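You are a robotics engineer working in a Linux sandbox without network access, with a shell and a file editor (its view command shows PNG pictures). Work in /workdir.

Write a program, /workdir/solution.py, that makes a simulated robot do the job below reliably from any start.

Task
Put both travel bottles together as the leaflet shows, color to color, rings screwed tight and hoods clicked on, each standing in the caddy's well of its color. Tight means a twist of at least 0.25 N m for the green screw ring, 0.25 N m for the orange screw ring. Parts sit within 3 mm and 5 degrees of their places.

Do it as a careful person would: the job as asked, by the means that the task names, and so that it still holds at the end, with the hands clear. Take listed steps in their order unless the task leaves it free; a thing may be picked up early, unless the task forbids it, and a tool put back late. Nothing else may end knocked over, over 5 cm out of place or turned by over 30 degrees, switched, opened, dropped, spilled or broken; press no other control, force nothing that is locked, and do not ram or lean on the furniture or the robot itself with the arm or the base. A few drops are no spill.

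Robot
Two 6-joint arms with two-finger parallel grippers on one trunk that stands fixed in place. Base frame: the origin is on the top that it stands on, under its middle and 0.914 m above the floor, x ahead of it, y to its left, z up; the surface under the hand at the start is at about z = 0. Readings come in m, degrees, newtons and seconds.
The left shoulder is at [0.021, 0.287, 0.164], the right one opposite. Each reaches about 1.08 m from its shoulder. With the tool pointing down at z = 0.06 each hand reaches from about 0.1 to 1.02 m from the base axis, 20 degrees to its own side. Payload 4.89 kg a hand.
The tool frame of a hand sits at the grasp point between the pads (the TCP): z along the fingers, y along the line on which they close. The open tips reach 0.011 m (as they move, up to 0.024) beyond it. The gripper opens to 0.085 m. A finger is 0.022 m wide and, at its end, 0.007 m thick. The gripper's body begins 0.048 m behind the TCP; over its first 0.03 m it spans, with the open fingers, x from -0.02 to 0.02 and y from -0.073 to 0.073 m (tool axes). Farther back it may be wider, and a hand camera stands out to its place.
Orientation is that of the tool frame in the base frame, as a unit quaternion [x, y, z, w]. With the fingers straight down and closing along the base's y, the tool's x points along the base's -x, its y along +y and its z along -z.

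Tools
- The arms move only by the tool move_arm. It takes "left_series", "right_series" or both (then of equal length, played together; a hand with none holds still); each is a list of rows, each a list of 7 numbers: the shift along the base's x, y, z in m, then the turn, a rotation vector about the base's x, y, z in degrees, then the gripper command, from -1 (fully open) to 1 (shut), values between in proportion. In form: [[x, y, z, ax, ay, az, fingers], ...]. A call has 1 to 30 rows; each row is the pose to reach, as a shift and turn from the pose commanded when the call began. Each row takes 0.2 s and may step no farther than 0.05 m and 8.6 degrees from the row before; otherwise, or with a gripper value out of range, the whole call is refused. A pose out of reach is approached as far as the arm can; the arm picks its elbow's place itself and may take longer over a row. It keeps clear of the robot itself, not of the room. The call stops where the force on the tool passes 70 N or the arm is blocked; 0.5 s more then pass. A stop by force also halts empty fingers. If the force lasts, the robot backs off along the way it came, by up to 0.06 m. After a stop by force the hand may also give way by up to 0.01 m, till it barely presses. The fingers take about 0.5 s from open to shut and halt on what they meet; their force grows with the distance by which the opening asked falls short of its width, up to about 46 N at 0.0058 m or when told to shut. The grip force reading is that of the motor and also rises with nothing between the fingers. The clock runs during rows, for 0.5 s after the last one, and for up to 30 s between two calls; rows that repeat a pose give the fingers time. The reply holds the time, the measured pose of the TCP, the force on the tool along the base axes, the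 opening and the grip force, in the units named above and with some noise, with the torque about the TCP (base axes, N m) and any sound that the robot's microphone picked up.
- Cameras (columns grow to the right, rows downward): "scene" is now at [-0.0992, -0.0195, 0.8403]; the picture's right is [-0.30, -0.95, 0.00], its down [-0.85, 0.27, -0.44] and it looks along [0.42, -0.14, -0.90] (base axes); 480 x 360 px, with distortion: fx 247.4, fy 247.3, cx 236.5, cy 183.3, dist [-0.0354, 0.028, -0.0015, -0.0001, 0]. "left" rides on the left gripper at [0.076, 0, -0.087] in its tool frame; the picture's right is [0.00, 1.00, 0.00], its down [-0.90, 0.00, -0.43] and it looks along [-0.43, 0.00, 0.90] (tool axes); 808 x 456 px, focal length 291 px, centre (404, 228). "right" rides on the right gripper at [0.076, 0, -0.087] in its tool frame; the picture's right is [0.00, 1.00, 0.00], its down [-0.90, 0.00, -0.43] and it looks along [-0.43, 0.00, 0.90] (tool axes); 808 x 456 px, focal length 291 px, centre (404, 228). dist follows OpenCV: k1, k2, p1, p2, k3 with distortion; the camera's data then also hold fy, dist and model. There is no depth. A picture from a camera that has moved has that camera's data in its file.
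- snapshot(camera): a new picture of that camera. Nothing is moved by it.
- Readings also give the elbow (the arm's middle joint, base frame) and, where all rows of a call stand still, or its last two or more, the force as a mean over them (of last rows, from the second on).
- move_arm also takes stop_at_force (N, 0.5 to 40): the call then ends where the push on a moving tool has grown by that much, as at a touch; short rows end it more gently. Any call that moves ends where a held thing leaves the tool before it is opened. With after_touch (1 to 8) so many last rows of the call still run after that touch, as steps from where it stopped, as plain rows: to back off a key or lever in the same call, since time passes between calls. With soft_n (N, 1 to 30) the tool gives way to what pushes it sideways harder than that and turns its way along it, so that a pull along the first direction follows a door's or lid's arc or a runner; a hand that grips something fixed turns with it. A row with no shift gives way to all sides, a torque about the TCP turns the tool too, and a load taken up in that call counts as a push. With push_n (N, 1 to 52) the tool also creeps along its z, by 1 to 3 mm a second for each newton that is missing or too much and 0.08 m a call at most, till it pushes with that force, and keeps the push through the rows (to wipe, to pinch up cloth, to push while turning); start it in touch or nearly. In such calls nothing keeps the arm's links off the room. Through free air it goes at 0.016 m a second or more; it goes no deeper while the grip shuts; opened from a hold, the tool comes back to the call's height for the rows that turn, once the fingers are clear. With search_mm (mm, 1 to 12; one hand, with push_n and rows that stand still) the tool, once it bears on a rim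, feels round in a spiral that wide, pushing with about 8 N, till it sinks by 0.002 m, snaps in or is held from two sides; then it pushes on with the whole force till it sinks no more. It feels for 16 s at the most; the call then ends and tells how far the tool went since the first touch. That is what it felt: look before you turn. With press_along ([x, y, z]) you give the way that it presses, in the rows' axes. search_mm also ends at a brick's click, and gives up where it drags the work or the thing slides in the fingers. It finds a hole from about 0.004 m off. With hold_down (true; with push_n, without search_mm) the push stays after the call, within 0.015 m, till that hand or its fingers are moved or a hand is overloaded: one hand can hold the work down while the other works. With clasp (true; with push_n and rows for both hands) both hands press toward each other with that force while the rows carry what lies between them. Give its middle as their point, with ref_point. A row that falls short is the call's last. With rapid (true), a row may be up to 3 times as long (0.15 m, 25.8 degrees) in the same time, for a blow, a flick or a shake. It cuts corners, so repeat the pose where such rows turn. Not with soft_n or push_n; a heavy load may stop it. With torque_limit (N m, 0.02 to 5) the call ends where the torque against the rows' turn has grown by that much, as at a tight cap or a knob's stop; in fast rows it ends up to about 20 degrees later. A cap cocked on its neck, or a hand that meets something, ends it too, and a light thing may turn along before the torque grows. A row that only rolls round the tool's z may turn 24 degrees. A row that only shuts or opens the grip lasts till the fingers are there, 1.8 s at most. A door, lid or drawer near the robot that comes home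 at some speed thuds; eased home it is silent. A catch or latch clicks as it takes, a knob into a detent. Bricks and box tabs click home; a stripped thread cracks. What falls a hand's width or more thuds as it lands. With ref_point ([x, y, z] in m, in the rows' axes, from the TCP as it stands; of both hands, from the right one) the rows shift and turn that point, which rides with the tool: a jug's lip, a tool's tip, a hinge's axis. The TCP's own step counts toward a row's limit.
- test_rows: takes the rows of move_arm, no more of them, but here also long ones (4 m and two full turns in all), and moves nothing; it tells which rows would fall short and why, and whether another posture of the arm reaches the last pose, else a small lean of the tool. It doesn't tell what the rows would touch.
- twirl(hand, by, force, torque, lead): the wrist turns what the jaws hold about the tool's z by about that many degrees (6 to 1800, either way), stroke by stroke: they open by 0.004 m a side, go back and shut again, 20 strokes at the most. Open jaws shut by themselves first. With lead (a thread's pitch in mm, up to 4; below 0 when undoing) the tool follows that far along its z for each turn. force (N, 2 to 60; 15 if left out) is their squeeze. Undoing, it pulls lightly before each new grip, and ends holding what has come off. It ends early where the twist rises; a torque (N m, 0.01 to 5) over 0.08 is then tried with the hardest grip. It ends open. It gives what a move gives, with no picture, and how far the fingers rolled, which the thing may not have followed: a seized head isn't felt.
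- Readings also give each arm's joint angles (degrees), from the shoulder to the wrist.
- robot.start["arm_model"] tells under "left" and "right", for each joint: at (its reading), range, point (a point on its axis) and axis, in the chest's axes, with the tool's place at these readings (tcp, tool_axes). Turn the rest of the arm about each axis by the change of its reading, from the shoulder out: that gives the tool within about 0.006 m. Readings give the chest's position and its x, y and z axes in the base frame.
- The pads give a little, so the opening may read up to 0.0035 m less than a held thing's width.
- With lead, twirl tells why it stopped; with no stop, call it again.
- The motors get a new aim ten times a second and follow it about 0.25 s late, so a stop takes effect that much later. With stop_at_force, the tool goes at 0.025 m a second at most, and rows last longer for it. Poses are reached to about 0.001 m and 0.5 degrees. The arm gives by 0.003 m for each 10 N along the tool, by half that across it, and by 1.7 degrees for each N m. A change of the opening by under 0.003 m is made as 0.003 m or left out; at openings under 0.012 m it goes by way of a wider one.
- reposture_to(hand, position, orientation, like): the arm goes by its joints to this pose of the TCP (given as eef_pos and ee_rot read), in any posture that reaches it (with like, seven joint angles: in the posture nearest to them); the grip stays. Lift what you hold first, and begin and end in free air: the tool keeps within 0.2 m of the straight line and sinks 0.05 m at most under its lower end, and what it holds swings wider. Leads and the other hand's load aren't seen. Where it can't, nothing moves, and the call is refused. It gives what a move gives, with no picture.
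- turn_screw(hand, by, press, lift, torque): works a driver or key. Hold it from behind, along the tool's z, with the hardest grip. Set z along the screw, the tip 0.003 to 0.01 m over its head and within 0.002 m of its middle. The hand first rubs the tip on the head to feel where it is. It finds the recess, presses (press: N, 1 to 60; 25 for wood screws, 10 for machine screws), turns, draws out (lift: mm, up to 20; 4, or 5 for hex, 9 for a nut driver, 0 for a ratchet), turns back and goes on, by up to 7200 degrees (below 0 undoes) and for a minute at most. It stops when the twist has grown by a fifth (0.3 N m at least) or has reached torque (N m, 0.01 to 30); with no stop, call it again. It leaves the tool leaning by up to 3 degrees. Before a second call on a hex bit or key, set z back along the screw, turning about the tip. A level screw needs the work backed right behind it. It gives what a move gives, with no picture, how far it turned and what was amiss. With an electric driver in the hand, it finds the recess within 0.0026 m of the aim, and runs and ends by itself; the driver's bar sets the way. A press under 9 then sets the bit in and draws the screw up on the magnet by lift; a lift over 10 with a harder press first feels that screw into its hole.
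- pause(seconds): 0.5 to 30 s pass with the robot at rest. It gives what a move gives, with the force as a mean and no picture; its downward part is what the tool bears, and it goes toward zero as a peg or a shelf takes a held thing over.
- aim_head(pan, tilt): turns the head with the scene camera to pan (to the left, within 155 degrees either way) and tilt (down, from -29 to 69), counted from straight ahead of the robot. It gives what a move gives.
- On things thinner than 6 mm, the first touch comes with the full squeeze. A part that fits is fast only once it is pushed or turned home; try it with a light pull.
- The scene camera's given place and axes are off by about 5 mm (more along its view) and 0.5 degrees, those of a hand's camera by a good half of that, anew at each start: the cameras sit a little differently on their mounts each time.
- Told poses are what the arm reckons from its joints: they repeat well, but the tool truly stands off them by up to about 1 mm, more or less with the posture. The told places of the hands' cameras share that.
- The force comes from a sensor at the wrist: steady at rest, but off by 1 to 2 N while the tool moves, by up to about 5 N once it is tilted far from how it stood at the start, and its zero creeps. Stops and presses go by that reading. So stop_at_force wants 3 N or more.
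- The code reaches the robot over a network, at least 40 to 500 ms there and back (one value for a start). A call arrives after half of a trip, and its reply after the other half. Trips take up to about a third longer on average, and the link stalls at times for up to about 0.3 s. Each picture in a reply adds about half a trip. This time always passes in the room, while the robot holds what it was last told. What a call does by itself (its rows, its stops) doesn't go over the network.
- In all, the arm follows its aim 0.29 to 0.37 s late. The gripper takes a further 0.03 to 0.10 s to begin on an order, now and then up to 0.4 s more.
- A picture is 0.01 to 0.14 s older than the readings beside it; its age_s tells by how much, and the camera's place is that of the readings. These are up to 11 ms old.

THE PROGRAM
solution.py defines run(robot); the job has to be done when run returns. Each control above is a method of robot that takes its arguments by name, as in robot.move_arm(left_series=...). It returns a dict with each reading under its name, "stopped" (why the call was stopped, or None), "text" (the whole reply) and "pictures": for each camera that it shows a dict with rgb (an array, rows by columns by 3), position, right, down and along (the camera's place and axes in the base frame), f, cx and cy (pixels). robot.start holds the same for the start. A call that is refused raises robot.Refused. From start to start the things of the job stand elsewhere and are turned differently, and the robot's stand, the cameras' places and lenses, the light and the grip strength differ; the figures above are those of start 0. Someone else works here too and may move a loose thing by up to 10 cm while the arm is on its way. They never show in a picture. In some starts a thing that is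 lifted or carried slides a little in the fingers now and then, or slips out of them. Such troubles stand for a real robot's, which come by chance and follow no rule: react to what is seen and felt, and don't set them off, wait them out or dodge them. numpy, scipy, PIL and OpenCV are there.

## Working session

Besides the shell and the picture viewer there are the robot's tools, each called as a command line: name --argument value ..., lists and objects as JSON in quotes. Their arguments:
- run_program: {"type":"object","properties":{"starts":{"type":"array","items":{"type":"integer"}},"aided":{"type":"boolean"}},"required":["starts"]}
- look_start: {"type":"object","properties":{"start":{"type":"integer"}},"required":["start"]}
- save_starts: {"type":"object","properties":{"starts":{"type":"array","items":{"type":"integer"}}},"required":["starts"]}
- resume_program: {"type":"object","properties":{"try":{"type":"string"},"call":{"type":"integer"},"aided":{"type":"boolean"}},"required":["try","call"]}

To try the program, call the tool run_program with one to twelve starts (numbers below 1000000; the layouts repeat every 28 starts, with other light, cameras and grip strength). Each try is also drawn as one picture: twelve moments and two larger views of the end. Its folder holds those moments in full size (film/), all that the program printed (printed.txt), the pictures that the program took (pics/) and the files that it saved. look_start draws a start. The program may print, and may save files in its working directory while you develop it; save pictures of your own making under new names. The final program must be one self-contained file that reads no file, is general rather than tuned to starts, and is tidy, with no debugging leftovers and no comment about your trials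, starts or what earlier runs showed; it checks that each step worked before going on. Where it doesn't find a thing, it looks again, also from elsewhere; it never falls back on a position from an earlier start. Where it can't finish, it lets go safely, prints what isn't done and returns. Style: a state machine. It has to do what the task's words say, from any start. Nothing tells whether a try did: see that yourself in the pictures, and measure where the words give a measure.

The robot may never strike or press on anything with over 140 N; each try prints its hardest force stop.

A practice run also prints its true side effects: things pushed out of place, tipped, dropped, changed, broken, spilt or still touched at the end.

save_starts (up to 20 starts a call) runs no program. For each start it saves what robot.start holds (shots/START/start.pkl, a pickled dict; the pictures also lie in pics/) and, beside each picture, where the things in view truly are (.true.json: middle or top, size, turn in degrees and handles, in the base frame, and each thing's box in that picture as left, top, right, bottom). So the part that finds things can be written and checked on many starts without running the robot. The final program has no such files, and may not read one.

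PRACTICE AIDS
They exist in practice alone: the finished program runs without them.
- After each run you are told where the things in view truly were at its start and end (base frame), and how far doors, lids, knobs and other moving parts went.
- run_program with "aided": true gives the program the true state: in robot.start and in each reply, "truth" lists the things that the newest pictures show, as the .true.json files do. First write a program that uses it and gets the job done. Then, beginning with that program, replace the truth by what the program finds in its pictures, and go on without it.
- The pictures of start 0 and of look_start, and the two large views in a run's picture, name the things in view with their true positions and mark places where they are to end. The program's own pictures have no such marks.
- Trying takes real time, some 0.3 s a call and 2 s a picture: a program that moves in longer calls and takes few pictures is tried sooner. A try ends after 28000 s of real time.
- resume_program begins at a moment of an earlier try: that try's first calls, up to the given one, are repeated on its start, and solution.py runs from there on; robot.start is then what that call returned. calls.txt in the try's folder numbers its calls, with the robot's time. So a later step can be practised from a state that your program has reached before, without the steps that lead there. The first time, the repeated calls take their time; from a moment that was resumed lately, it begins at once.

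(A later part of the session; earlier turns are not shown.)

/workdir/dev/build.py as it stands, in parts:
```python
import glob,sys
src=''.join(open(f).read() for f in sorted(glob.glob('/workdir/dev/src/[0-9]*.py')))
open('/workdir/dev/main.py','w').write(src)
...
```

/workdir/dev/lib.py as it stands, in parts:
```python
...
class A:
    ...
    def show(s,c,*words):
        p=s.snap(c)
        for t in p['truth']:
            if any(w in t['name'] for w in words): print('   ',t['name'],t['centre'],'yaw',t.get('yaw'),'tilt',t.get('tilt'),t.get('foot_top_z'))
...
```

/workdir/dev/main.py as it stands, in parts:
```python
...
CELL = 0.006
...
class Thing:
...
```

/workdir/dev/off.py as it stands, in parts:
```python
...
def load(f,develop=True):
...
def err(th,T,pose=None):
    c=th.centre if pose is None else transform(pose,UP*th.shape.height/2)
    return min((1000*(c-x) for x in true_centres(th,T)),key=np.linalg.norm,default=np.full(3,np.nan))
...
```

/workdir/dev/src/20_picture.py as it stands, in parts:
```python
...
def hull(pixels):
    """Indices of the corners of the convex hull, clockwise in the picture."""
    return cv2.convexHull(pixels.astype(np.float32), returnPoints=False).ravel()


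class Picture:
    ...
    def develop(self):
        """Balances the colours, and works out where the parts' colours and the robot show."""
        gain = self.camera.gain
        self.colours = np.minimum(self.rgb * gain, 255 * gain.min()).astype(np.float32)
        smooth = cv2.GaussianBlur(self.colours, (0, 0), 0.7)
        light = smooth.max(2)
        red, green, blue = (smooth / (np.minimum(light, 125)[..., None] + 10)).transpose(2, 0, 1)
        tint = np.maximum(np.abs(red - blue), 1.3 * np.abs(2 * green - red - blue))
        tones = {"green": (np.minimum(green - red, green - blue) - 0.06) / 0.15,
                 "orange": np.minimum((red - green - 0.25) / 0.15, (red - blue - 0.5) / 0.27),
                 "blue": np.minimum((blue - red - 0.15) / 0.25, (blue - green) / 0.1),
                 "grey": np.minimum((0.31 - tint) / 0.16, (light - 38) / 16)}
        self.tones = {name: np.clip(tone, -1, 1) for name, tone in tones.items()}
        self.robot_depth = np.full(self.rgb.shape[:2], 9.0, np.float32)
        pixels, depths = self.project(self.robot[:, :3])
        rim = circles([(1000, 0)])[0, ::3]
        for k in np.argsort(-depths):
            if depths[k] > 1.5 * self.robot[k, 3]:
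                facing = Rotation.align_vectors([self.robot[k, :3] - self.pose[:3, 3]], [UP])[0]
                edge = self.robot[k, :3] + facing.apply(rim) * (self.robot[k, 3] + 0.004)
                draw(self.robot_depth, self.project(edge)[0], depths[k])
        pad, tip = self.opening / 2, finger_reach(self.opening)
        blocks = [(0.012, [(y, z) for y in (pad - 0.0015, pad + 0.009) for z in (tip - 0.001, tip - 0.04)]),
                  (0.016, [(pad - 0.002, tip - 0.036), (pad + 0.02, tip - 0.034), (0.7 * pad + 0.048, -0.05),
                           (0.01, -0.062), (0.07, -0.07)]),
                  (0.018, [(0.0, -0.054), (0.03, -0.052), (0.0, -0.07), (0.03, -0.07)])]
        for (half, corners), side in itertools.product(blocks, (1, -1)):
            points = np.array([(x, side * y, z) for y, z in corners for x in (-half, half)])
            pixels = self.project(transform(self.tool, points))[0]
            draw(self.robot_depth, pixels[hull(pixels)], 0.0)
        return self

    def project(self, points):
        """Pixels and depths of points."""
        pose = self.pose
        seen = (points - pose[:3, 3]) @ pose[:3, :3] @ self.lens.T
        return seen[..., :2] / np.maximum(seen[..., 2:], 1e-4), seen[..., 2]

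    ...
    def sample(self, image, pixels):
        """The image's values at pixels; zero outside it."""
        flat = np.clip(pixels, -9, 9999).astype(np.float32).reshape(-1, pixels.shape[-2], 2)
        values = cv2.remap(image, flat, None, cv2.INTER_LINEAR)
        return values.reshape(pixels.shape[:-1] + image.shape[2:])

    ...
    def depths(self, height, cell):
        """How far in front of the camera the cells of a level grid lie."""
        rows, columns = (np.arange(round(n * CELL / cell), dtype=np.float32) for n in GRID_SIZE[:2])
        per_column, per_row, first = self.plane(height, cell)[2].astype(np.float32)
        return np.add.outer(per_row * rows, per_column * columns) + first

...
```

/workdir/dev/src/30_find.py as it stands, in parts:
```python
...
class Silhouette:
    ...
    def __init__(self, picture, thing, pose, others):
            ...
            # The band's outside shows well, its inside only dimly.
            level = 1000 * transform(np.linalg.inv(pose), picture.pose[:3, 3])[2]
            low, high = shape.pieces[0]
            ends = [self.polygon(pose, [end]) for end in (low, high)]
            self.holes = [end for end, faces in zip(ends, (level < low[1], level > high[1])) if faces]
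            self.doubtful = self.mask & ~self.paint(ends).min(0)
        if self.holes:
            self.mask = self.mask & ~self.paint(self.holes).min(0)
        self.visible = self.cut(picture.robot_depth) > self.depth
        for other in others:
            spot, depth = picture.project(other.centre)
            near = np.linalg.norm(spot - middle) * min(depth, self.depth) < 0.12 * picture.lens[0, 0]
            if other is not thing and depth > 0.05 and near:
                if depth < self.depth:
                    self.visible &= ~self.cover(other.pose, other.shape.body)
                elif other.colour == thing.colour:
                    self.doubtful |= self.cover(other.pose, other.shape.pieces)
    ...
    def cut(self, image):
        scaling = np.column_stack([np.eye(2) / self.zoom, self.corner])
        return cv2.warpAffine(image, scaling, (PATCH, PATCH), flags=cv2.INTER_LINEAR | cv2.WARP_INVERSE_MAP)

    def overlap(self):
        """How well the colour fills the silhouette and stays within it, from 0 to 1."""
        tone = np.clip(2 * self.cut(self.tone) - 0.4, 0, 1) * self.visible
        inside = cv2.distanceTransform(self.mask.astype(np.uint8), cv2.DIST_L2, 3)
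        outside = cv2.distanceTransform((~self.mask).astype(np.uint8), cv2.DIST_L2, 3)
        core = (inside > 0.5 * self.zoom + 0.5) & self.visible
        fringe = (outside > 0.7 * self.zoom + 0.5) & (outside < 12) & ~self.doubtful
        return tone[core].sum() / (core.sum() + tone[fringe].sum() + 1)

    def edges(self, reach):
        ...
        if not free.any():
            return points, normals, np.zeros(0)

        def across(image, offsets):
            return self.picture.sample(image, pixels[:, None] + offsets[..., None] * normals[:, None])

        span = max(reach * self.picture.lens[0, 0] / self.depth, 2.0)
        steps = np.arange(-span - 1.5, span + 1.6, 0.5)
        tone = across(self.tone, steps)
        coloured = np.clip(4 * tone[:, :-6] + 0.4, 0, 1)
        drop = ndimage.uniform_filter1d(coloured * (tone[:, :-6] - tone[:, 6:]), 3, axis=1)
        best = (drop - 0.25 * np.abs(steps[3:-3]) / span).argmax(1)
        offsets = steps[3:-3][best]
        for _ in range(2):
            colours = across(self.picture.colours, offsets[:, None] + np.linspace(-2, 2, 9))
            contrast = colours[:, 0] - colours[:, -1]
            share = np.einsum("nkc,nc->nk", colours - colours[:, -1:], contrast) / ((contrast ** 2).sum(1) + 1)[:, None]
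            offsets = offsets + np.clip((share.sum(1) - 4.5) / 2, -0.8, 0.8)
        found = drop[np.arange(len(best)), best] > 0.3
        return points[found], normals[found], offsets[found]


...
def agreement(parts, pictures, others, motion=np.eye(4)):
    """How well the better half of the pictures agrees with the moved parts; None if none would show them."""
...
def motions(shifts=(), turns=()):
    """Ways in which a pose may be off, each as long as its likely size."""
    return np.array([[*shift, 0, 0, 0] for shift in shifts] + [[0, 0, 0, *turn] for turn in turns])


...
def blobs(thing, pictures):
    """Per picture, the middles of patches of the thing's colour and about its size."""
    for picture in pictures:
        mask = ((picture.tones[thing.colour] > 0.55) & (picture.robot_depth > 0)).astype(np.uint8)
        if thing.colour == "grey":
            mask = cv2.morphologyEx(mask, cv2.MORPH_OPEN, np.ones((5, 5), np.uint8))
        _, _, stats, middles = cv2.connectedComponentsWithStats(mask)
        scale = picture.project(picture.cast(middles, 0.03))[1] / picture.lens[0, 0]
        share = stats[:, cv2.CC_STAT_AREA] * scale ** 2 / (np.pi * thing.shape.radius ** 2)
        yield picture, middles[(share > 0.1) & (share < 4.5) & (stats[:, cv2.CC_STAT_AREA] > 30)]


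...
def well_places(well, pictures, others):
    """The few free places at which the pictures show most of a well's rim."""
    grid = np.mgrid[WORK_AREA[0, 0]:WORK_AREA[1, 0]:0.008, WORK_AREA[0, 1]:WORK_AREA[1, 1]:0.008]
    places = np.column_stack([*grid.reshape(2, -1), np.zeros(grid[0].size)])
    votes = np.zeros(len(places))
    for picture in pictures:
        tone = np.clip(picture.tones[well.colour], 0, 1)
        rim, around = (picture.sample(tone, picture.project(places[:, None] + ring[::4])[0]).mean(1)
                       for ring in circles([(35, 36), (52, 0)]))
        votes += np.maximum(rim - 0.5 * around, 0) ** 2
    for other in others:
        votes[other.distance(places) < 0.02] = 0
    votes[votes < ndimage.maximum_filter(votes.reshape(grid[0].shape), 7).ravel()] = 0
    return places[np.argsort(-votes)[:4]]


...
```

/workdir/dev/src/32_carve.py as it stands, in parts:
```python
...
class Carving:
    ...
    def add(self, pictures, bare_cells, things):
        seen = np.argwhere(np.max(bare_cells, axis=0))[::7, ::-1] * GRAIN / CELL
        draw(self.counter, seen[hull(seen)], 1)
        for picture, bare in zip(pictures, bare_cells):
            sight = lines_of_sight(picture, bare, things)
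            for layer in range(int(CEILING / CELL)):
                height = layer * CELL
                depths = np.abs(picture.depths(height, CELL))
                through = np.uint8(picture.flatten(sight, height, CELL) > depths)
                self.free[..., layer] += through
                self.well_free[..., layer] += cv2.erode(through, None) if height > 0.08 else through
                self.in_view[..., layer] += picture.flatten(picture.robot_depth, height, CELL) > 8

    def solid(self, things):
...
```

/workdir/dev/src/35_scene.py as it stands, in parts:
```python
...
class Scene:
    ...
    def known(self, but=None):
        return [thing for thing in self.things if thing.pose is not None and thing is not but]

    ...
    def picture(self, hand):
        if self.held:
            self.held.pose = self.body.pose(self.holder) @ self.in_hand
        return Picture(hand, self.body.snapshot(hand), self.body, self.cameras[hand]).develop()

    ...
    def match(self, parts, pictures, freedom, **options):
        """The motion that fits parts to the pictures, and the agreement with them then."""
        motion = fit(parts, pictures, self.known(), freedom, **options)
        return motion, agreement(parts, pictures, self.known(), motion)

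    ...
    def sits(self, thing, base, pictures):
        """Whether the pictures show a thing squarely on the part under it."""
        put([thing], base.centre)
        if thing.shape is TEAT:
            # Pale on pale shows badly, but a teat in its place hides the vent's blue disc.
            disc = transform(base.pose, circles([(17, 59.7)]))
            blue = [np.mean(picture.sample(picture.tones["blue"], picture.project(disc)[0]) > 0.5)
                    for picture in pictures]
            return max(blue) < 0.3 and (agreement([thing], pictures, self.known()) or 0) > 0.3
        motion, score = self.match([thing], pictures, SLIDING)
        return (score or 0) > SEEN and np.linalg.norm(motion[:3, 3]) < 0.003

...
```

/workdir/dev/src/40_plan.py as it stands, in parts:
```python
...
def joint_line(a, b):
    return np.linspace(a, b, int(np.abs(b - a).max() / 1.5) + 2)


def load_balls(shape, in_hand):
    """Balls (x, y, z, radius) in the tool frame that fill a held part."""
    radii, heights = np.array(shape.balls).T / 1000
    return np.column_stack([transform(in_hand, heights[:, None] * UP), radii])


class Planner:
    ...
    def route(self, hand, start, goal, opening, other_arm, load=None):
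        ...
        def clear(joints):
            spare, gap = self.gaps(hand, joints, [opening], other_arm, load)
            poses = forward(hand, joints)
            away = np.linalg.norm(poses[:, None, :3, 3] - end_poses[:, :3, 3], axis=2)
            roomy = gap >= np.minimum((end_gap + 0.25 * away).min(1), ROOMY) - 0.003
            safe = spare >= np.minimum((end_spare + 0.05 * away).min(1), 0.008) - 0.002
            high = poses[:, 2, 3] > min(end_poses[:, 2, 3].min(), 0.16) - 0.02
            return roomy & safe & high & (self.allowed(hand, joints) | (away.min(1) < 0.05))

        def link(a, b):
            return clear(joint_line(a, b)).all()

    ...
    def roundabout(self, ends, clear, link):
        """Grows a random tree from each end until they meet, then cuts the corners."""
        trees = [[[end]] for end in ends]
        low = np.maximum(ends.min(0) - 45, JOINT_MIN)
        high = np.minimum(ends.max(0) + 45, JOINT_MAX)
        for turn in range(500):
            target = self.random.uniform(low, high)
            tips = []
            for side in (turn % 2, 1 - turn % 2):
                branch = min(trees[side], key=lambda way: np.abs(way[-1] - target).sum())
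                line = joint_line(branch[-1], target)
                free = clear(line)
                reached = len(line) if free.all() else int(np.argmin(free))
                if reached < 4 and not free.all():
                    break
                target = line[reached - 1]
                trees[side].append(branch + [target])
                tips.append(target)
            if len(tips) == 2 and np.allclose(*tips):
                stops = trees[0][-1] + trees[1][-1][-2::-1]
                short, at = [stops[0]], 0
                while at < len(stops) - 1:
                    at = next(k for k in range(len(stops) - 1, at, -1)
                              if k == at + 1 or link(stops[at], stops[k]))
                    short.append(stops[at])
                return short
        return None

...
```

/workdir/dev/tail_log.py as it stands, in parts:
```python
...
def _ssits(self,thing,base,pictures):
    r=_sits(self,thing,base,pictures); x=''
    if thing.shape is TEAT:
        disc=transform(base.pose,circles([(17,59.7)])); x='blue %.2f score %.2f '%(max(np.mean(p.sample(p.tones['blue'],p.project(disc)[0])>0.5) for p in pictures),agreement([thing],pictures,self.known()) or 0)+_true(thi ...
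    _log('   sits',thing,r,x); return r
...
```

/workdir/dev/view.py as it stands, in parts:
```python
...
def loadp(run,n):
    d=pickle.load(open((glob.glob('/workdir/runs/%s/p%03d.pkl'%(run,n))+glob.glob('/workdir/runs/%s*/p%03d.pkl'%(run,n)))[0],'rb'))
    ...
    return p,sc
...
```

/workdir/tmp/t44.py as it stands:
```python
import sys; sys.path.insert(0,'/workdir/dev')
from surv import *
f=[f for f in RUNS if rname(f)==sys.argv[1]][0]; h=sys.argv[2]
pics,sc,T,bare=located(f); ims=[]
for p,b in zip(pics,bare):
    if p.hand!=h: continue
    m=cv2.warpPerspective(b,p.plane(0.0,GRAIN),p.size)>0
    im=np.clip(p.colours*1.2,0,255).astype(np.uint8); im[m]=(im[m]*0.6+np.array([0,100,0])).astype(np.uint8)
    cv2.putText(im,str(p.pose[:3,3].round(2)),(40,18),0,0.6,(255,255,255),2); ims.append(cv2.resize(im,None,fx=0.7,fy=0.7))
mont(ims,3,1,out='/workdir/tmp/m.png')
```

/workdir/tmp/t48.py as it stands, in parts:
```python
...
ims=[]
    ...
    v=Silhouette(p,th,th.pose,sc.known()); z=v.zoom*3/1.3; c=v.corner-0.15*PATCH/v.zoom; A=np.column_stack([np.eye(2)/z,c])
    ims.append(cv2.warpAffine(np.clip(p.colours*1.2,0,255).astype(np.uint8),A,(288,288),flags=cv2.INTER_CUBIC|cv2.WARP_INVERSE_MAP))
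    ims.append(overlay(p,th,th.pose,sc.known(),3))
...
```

```bash
cd /workdir && python3 - <<'E'
import re
def sub(p,pairs):
    p='/workdir/dev/src/'+p; s=open(p).read()
    for a,b in pairs:
        assert s.count(a)==1,(p,a,s.count(a)); s=s.replace(a,b)
    open(p,'w').write(s)
sub('20_picture.py',[
('''        """Balances the colours, and works out where the parts' colours and the robot show."""
        gain = self.camera.gain
        self.colours = np.minimum(self.rgb * gain, 255 * gain.min()).astype(np.float32)
        smooth = cv2.GaussianBlur(self.colours, (0, 0), 0.7)
''','''        """Works out how strongly each colour shows (-100 to 100) and how far off the robot is (cm)."""
        gain = self.camera.gain.astype(np.float32)
        smooth = cv2.GaussianBlur(np.minimum(self.rgb * gain, 255 * gain.min()), (0, 0), 0.7)
'''),
("{name: np.clip(tone, -1, 1) for","{name: np.int16(100 * np.clip(tone, -1, 1)) for"),
("np.full(self.rgb.shape[:2], 9.0, np.float32)","np.full(self.rgb.shape[:2], 255, np.uint8)"),
("self.project(edge)[0], depths[k])","self.project(edge)[0], 100 * depths[k])"),
("pixels[hull(pixels)], 0.0)","pixels[hull(pixels)], 0)"),
("        return values.reshape(pixels.shape[:-1] + image.shape[2:])","        return values.reshape(pixels.shape[:-1] + image.shape[2:]).astype(float)"),
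])
sub('30_find.py',[
("self.cut(picture.robot_depth) > self.depth","self.cut(picture.robot_depth) > 100 * self.depth"),
("np.clip(2 * self.cut(self.tone) - 0.4, 0, 1)","np.clip(0.02 * self.cut(self.tone) - 0.4, 0, 1)"),
("tone = across(self.tone, steps)","tone = across(self.tone, steps) / 100"),
("across(self.picture.colours,","across(self.picture.rgb,"),
("picture.tones[thing.colour] > 0.55","picture.tones[thing.colour] > 55"),
("tone = np.clip(picture.tones[well.colour], 0, 1)","tone = np.maximum(picture.tones[well.colour], 0)"),
])
sub('32_carve.py',[("height, CELL) > 8\n","height, CELL) > 250\n")])
sub('35_scene.py',[("picture.project(disc)[0]) > 0.5)","picture.project(disc)[0]) > 50)")])
sub('40_plan.py',[
('''            high = poses[:, 2, 3] > min(end_poses[:, 2, 3].min(), 0.16) - 0.02
            return roomy & safe & high & (''','''            level = (poses[:, 2, 3] > min(end_poses[:, 2, 3].min(), 0.16) - 0.02) & (poses[:, 2, 3] < 0.56)
            return roomy & safe & level & ('''),
('''                stops = trees[0][-1] + trees[1][-1][-2::-1]
                short, at = [stops[0]], 0
                while at < len(stops) - 1:
                    at = next(k for k in range(len(stops) - 1, at, -1)
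                              if k == at + 1 or link(stops[at], stops[k]))
                    short.append(stops[at])
                return short
''','''                stops = trees[1][-1] + trees[0][-1][-2::-1]
                return shortened(shortened(stops, link)[::-1], link)
'''),
('''def load_balls(''','''def shortened(stops, link):
    """A way with its corners cut wherever there is a link."""
    points = np.vstack([joint_line(a, b)[:-1:8] for a, b in zip(stops, stops[1:])] + [stops[-1]])
    kept = [0]
    while kept[-1] < len(points) - 1:
        kept.append(next(k for k in range(len(points) - 1, kept[-1], -1)
                         if k == kept[-1] + 1 or link(points[kept[-1]], points[k])))
    return list(points[kept])


def load_balls('''),
("Grows a random tree from each end until they meet, then cuts the corners.","Grows a random tree from each end until they meet."),
])
E
sed -i 's/p\.colours\*/p.rgb*p.camera.gain*/' dev/view.py dev/off.py tmp/t44.py tmp/t48.py; sed -i "s/p.project(disc)\[0\])>0.5/p.project(disc)[0])>50/" dev/tail_log.py
python3 dev/build.py dev/tail_log.py
cat > tmp/t50.py <<'E'
import sys; sys.path.insert(0,'/workdir/dev')
from view import *
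for run in sorted(glob.glob('/workdir/runs/02[24]_*')):
    for f in sorted(glob.glob(run+'/p*.pkl')):
        d=pickle.load(open(f,'rb'))
        if d['state'] not in('seat','grasp') or d['held'] is None: continue
        p,sc=loadp(run.split('/')[-1],int(f[-7:-4])); th=sc.held; T=p.truth
        ea=err(th,T); tool=p.tool; x,y,z=tool[:3,:3].T
        s0=agreement([th],[p],sc.known()) or 0
        m,s=sc.match([th],[p],motions([0.003*x,0.001*y,0.003*z],[0.06*y,0.005*x]),pivot=tool[:3,3]+0.01*z); eb=err(th,T,m@th.pose)
        foot=1000*np.linalg.norm((m@th.pose-th.pose)[:3,3]); tt=[t.get('tilt') for t in T if 'centre' in t and np.linalg.norm(t['centre']-th.centre)<0.012]
        if foot>2.2 or np.linalg.norm(ea)>2.8: print(f[14:],d['state'],th,'s0 %.2f s %.2f foot %.1f'%(s0,s or 0,foot),'kin',ea.round(1),'tilt %.1f'%th.tilt,'fit',eb.round(1),'tilt %.1f'%Thing(th.shape,'',m@th.pose).tilt,'true',tt)
E
OMP_NUM_THREADS=1 python3 tmp/t50.py
```

```text
022_start0/p041.pkl grasp grey teat s0 0.71 s 0.73 foot 2.3 kin [-0.2 -0.5  0.2] tilt 0.3 fit [ 1.1  1.  -1.5] tilt 2.1 true [0]
022_start0/p046.pkl grasp grey teat s0 0.87 s 0.88 foot 2.7 kin [0.5 0.7 0. ] tilt 0.0 fit [ 2.2  0.2 -2.5] tilt 2.1 true [0]
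022_start10/p026.pkl grasp orange bottle s0 0.80 s 0.89 foot 2.3 kin [-0.2  0.  -0.1] tilt 0.0 fit [ 0.8 -1.8  1.2] tilt 0.5 true [0]
022_start10/p031.pkl grasp blue vent s0 0.83 s 0.88 foot 2.4 kin [-0.6  0.2 -0.2] tilt 0.0 fit [ 0.  -2.   0.4] tilt 0.1 true [0]
022_start10/p032.pkl seat blue vent s0 0.85 s 0.90 foot 2.3 kin [0.3 0.1 0.4] tilt 0.1 fit [ 1.1 -1.9  0.9] tilt 0.3 true [0]
022_start10/p041.pkl grasp grey teat s0 0.87 s 0.94 foot 2.3 kin [0.8 0.8 0.2] tilt 0.0 fit [ 1.5 -1.7 -0.4] tilt 1.2 true [0]
022_start10/p042.pkl seat grey teat s0 0.78 s 0.82 foot 2.3 kin [0.4 1.  0.6] tilt 0.1 fit [ 1.4 -1.4 -0.3] tilt 1.2 true [0]
022_start10/p065.pkl grasp green hood s0 0.86 s 0.88 foot 2.7 kin [ 0.2 -0.8 -0.5] tilt 0.0 fit [ 1.5 -1.4 -3.1] tilt 1.8 true [0]
022_start10/p066.pkl seat green hood s0 0.90 s 0.95 foot 3.0 kin [0.9 0.8 0.7] tilt 0.1 fit [ 2.1  0.8 -2.1] tilt 0.7 true [0]
022_start10/p072.pkl grasp orange hood s0 0.83 s 0.87 foot 3.1 kin [0.9 0.4 0.3] tilt 0.2 fit [ 1.6 -0.4 -2.7] tilt 1.2 true [0]
022_start10/p073.pkl seat orange hood s0 0.90 s 0.94 foot 2.8 kin [ 0.2 -0.   0.3] tilt 0.1 fit [ 1.3 -0.4 -2.3] tilt 0.5 true [0]
022_start12/p026.pkl grasp orange bottle s0 0.81 s 0.91 foot 2.4 kin [-0.2  0.   0.4] tilt 0.0 fit [-1.7 -1.9  1.3] tilt 0.2 true [0]
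022_start12/p032.pkl seat blue vent s0 0.83 s 0.85 foot 2.2 kin [-0.  -1.1  0.7] tilt 0.2 fit [-2.  -1.8  0.7] tilt 0.4 true [0]
022_start12/p037.pkl seat blue vent s0 0.81 s 0.85 foot 2.3 kin [ 0.3  0.4 -0.4] tilt 0.3 fit [-1.9 -0.6 -0.3] tilt 0.5 true [1]
022_start12/p047.pkl seat grey teat s0 0.77 s 0.78 foot 2.3 kin [-0.4  0.4 -0.1] tilt 0.1 fit [-0.5 -0.5 -1.5] tilt 2.8 true [0]
022_start12/p065.pkl grasp green hood s0 0.93 s 0.96 foot 2.9 kin [ 0.5  0.3 -0.4] tilt 0.2 fit [-0.9  0.7 -2.9] tilt 1.8 true [0]
022_start12/p066.pkl seat green hood s0 0.89 s 0.93 foot 3.3 kin [ 0.4 -0.3  0.7] tilt 0.4 fit [-1.4 -0.3 -2.1] tilt 0.3 true [0]
022_start19/p037.pkl grasp blue vent s0 0.88 s 0.94 foot 2.3 kin [ 0.2 -0.1  0.4] tilt 79.0 fit [-1.1  1.5  1.1] tilt 79.2 true [79]
022_start3/p035.pkl grasp orange bottle s0 0.78 s 0.89 foot 2.2 kin [-0.3  0.7 -0. ] tilt 0.0 fit [-1.6 -1.3  1. ] tilt 0.4 true [0]
022_start3/p046.pkl seat blue vent s0 0.79 s 0.85 foot 3.9 kin [0.2 0.2 4.9] tilt 0.1 fit [-0.9 -0.4  1.2] tilt 0.3 true [0]
022_start3/p050.pkl grasp grey teat s0 0.75 s 0.78 foot 2.8 kin [ 0.3 -0.8  0.3] tilt 0.1 fit [-0.5 -0.  -2.3] tilt 1.9 true [0]
022_start3/p051.pkl seat grey teat s0 0.66 s 0.70 foot 2.3 kin [-0.  -0.5  0.4] tilt 0.3 fit [-2. -1.  0.] tilt 0.9 true [0]
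022_start3/p055.pkl grasp grey teat s0 0.83 s 0.90 foot 2.6 kin [0.7 1.1 0.2] tilt 0.3 fit [ 0.8  0.4 -2.2] tilt 2.0 true [0]
022_start3/p056.pkl seat grey teat s0 0.78 s 0.84 foot 2.8 kin [ 0.2  1.1 -0.4] tilt 0.3 fit [-1.4 -0.4 -1. ] tilt 1.7 true [0]
022_start3/p074.pkl grasp green hood s0 0.88 s 0.95 foot 4.8 kin [ 0.7 -0.2  0.5] tilt 0.0 fit [-0.7 -0.4 -3.5] tilt 2.3 true [0]
022_start3/p075.pkl seat green hood s0 0.89 s 0.96 foot 4.9 kin [ 0.1  0.1 -0.5] tilt 0.5 fit [-1.3 -0.4 -4.9] tilt 2.4 true [1]
022_start3/p082.pkl seat orange hood s0 0.82 s 0.86 foot 2.4 kin [0.8 0.5 0.3] tilt 0.4 fit [-1.8 -0.7 -0.5] tilt 0.9 true [0]
022_start4/p046.pkl grasp grey teat s0 0.69 s 0.75 foot 2.6 kin [ 1.1  0.4 -0.7] tilt 0.1 fit [ 1.1  1.4 -2.9] tilt 3.5 true [0]
022_start4/p058.pkl grasp orange ring s0 0.66 s 0.85 foot 3.2 kin [ 1.9 -0.7  0.3] tilt 0.0 fit [-1.   0.4 -0.2] tilt 0.3 true [0]
022_start4/p065.pkl grasp green hood s0 0.85 s 0.88 foot 2.5 kin [ 0.   0.2 -0.1] tilt 0.1 fit [ 0.9  1.  -2.2] tilt 0.5 true [0]
022_start4/p066.pkl seat green hood s0 0.95 s 0.97 foot 3.7 kin [-0.1 -0.3  0.1] tilt 0.0 fit [-1.5  1.9 -2.6] tilt 0.1 true [0]
022_start5/p031.pkl seat blue vent s0 0.74 s 0.83 foot 3.0 kin [-0.2 -0.3  2.4] tilt 0.3 fit [-0.  -2.2  0.1] tilt 0.5 true [0]
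022_start5/p035.pkl grasp blue vent s0 0.70 s 0.80 foot 2.4 kin [0.1 0.2 0.2] tilt 0.0 fit [ 0.6 -1.8 -0. ] tilt 0.3 true [1]
022_start5/p036.pkl seat blue vent s0 0.72 s 0.78 foot 2.7 kin [-0.3 -0.6  0.8] tilt 0.0 fit [ 0.7 -2.4  0.2] tilt 0.8 true [1]
022_start5/p040.pkl grasp grey teat s0 0.80 s 0.82 foot 2.2 kin [ 0.9  0.1 -0.1] tilt 0.0 fit [ 1.  -0.8 -2.2] tilt 1.8 true [0]
022_start5/p041.pkl seat grey teat s0 0.66 s 0.69 foot 2.9 kin [-0.4  1.  -0.2] tilt 0.2 fit [-1.1 -1.5  0.1] tilt 1.4 true [0]
022_start5/p046.pkl seat grey teat s0 0.81 s 0.80 foot 3.7 kin [-0.8 -0.4  1.1] tilt 0.1 fit [-2.3 -1.2  4.4] tilt 0.3 true [0]
022_start5/p051.pkl seat green ring s0 0.78 s 0.92 foot 2.5 kin [-0.6  0.  -0.3] tilt 0.3 fit [ 0.9 -2.  -1. ] tilt 1.2 true [0]
022_start5/p064.pkl grasp green hood s0 0.86 s 0.89 foot 2.6 kin [ 0.3  0.2 -0.3] tilt 0.1 fit [ 0.9 -1.  -2.5] tilt 1.2 true [0]
022_start5/p065.pkl seat green hood s0 0.89 s 0.94 foot 2.5 kin [-0.2  0.2 -0.5] tilt 0.1 fit [ 1.  -1.2 -2. ] tilt 0.5 true [0]
022_start6/p036.pkl grasp blue vent s0 0.84 s 0.92 foot 3.2 kin [0.4 0.2 2.5] tilt 0.0 fit [-0.9 -0.7 -0.2] tilt 0.1 true [0]
022_start6/p041.pkl grasp grey teat s0 0.85 s 0.88 foot 2.2 kin [-0.1  0.8  0.1] tilt 0.1 fit [ 0.2 -0.3 -1.9] tilt 1.7 true [0]
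022_start6/p046.pkl grasp grey teat s0 0.79 s 0.83 foot 2.7 kin [-0.1 -0.2  0.4] tilt 0.1 fit [ 1.6 -1.1 -1.7] tilt 0.7 true [0]
022_start6/p076.pkl grasp green hood s0 0.90 s 0.95 foot 3.6 kin [-0.4 -0.1 -0.1] tilt 0.1 fit [ 1.1 -0.3 -3. ] tilt 1.7 true [0]
022_start6/p077.pkl seat green hood s0 0.87 s 0.95 foot 4.7 kin [-0.6  0.5 -0.1] tilt 0.4 fit [ 1.6 -0.9 -2.8] tilt 3.4 true [1]
022_start6/p083.pkl grasp orange hood s0 0.87 s 0.92 foot 2.8 kin [0.5 0.3 0.4] tilt 0.0 fit [ 0.8 -1.  -1.8] tilt 1.2 true [0]
022_start6/p084.pkl seat orange hood s0 0.85 s 0.91 foot 2.8 kin [ 0.4  0.6 -0.4] tilt 0.2 fit [ 1.7 -1.  -2.3] tilt 0.2 true [0]
022_start7/p048.pkl seat grey teat s0 0.87 s 0.87 foot 3.5 kin [ 0.3 -0.5  0.5] tilt 0.2 fit [-0.4  1.1  3.6] tilt 0.5 true [1]
022_start7/p066.pkl grasp green hood s0 0.87 s 0.89 foot 2.7 kin [ 1.   0.5 -0.4] tilt 0.0 fit [ 1.5 -0.2 -2.9] tilt 1.4 true [0]
022_start7/p067.pkl seat green hood s0 0.93 s 0.96 foot 3.1 kin [0.7 1.6 0. ] tilt 0.1 fit [ 1.8  1.7 -3. ] tilt 0.8 true [0]
022_start9/p037.pkl seat blue vent s0 0.75 s 0.79 foot 2.2 kin [ 0.2 -0.1  0.6] tilt 0.1 fit [-1.2 -1.8  0.4] tilt 0.2 true [0]
022_start9/p041.pkl grasp grey teat s0 0.71 s 0.74 foot 2.7 kin [ 0.   0.1 -0. ] tilt 0.2 fit [-0.9 -1.4 -2.1] tilt 1.0 true [0]
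024_start14/p045.pkl seat orange bottle s0 0.83 s 0.88 foot 2.2 kin [-0.4 -1.  -0.6] tilt 0.1 fit [ 0.1 -1.9  1.4] tilt 0.7 true [0]
024_start14/p065.pkl seat grey teat s0 0.75 s 0.78 foot 3.1 kin [ 1.3 -1.3 -0.3] tilt 0.2 fit [ 0.8  0.3 -1.8] tilt 3.4 true [0]
024_start14/p095.pkl grasp green hood s0 0.93 s 0.96 foot 3.8 kin [ 0.4  0.  -0.4] tilt 0.0 fit [-0.4 -1.1 -0.6] tilt 5.3 true [0]
024_start14/p097.pkl seat green hood s0 0.96 s 0.92 foot 2.7 kin [-0.2 -2.8 -1.5] tilt 0.5 fit [ 1.3 -0.4  0.3] tilt 2.3 true [2]
024_start15/p032.pkl grasp orange bottle s0 0.72 s 0.90 foot 2.6 kin [-1.5 -1.1 -0.4] tilt 0.3 fit [ 0.4 -1.   1. ] tilt 0.4 true [0]
024_start15/p047.pkl grasp grey teat s0 0.70 s 0.73 foot 2.2 kin [-0.4 -0.7  0.5] tilt 0.0 fit [ 1.  -0.6 -1.3] tilt 1.3 true [0]
024_start15/p052.pkl grasp grey teat s0 0.86 s 0.91 foot 2.6 kin [ 0.4 -0.  -0.3] tilt 0.1 fit [ 1.5 -0.7 -2.7] tilt 1.7 true [0]
024_start15/p104.pkl grasp green hood s0 0.92 s 0.94 foot 4.4 kin [ 0.4  1.4 -0.3] tilt 0.0 fit [ 0.  -0.8 -1.4] tilt 4.2 true [0]
024_start15/p111.pkl grasp orange hood s0 0.85 s 0.87 foot 2.9 kin [-0.1 -1.3  0.5] tilt 0.1 fit [ 1.5 -1.  -0.5] tilt 5.1 true [0]
024_start18/p047.pkl grasp grey teat s0 0.72 s 0.73 foot 2.6 kin [ 0.7  0.4 -0.6] tilt 0.0 fit [ 1.6  1.6 -3. ] tilt 1.7 true [0]
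024_start18/p048.pkl seat grey teat s0 0.72 s 0.73 foot 1.2 kin [ 1.7  1.6 -2.2] tilt 0.2 fit [ 1.   1.1 -1.9] tilt 0.8 true [2]
024_start18/p072.pkl grasp green hood s0 0.91 s 0.94 foot 5.1 kin [ 0.1  2.  -0.4] tilt 0.0 fit [-1.  -0.3 -1.7] tilt 4.8 true [0]
024_start18/p079.pkl grasp orange hood s0 0.85 s 0.86 foot 2.6 kin [ 1.5 -0.2 -0.5] tilt 0.0 fit [ 1.3  0.5 -1.1] tilt 4.4 true [0]
024_start21/p194.pkl grasp grey teat s0 0.71 s 0.74 foot 3.6 kin [ 0.4 -0.7 -0.1] tilt 0.1 fit [-0.8  1.3 -1.6] tilt 2.7 true [0]
024_start21/p200.pkl seat green ring s0 0.84 s 0.88 foot 2.4 kin [-0.6 -1.  -0.2] tilt 0.0 fit [ 0.9 -1.5 -1.9] tilt 1.2 true [0]
024_start25/p048.pkl seat grey teat s0 0.71 s 0.70 foot 2.4 kin [ 1.2 -1.2 -0.4] tilt 0.3 fit [ 1.3 -2.  -2.4] tilt 1.1 true [0]
024_start25/p071.pkl grasp green hood s0 0.90 s 0.93 foot 3.3 kin [-1.7 -1.4  0.5] tilt 0.1 fit [ 0.2 -1.2 -1.7] tilt 1.7 true [0]
024_start25/p078.pkl grasp orange hood s0 0.83 s 0.85 foot 3.2 kin [-0.8  0.9  0.5] tilt 0.0 fit [-0.3  0.6 -0.6] tilt 5.6 true [0]
024_start8/p028.pkl seat green bottle s0 0.78 s 0.92 foot 2.9 kin [-0.9  2.1  0.4] tilt 0.0 fit [-0.1  0.4  1.1] tilt 1.0 true [0]
024_start8/p063.pkl seat blue vent s0 0.73 s 0.81 foot 4.8 kin [ 0.7 -0.8  5.5] tilt 0.0 fit [ 1.1 -1.8  0.8] tilt 0.2 true [0]
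024_start8/p067.pkl grasp grey teat s0 0.85 s 0.88 foot 2.6 kin [-0.1 -0.3  0.5] tilt 0.0 fit [ 0.1 -1.9 -1.8] tilt 1.8 true [0]
024_start8/p077.pkl grasp green ring s0 0.86 s 0.91 foot 2.4 kin [-1.1 -0.8  0.4] tilt 0.1 fit [ 0.6 -1.7 -0.9] tilt 1.5 true [0]
024_start8/p078.pkl seat green ring s0 0.83 s 0.88 foot 2.4 kin [-1.  -0.  -0.1] tilt 0.2 fit [ 0.3 -1.2 -1.6] tilt 1.7 true [0]
024_start8/p098.pkl grasp orange hood s0 0.89 s 0.90 foot 2.6 kin [-0.7  0.2 -0.1] tilt 0.0 fit [-0.3 -0.4 -0.2] tilt 5.6 true [0]
```

```bash
cd /workdir; ls; ls dev dev/src tmp runs | head -150; wc -l dev/src/*.py; free -m
```

```text
dev
pics
runs
shots
solution.py
start0
tmp
dev:
__pycache__
build.py
crop.py
kin.py
lib.py
main.py
mont.py
off.py
ov.py
rect.py
smont.py
src
src_old
surv.py
tail_guard.py
tail_log.py
tail_survey.py
tail_truth.py
view.py

dev/src:
00_head.py
10_arm.py
15_parts.py
20_picture.py
25_map.py
30_find.py
32_carve.py
35_scene.py
40_plan.py
45_grasp.py
50_job.py

runs:
002_start1
004_start0
005_start0
006_start24
007_start24
008_start24
009_start24
010_start24
011_start24
012_start24
013_start24
014_start24
015_start24
016_start3
017_start0
018_start1
018_start11
018_start19
018_start21
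018_start25
018_start26
018_start3
018_start4
018_start5
018_start6
018_start7
018_start8
019_start24
020_start24
021_start24
022_start0
022_start1
022_start10
022_start12
022_start19
022_start2
022_start3
022_start4
022_start5
022_start6
022_start7
022_start9
023_start24
023_start25
024_start1
024_start13
024_start14
024_start15
024_start16
024_start17
024_start18
024_start19
024_start2
024_start21
024_start25
024_start8

tmp:
R.pkl
a.png
a.txt
b.png
b.txt
cams.pkl
collect.py
cols.pkl
guard.pkl
loc_017_start0.pkl
loc_018_start1.pkl
loc_018_start11.pkl
loc_018_start19.pkl
loc_018_start21.pkl
loc_018_start25.pkl
loc_018_start26.pkl
loc_018_start3.pkl
loc_018_start4.pkl
loc_018_start5.pkl
loc_018_start6.pkl
loc_018_start7.pkl
loc_018_start8.pkl
loc_022_start0.pkl
loc_022_start1.pkl
loc_022_start10.pkl
loc_022_start12.pkl
loc_022_start19.pkl
loc_022_start2.pkl
loc_022_start3.pkl
loc_022_start4.pkl
loc_022_start5.pkl
loc_022_start6.pkl
loc_022_start7.pkl
loc_022_start9.pkl
m.png
m0.png
m1.png
m12.png
m18.png
m2.png
m24.png
m6.png
m_grow3.png
m_old.png
mounts.pkl
mounts2.pkl
o0
o1
o1.txt
o2.txt
obs.pkl
raw_017_start0.npz
raw_018_start1.npz
raw_018_start11.npz
raw_018_start19.npz
raw_018_start21.npz
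raw_018_start25.npz
   80 dev/src/00_head.py
  240 dev/src/10_arm.py
   83 dev/src/15_parts.py
  111 dev/src/20_picture.py
  127 dev/src/25_map.py
  259 dev/src/30_find.py
   60 dev/src/32_carve.py
  165 dev/src/35_scene.py
  133 dev/src/40_plan.py
  185 dev/src/45_grasp.py
  421 dev/src/50_job.py
 1864 total
               total        used        free      shared  buff/cache   available
Mem:            3984         352        1700          13        2163        3632
Swap:              0           0           0
```

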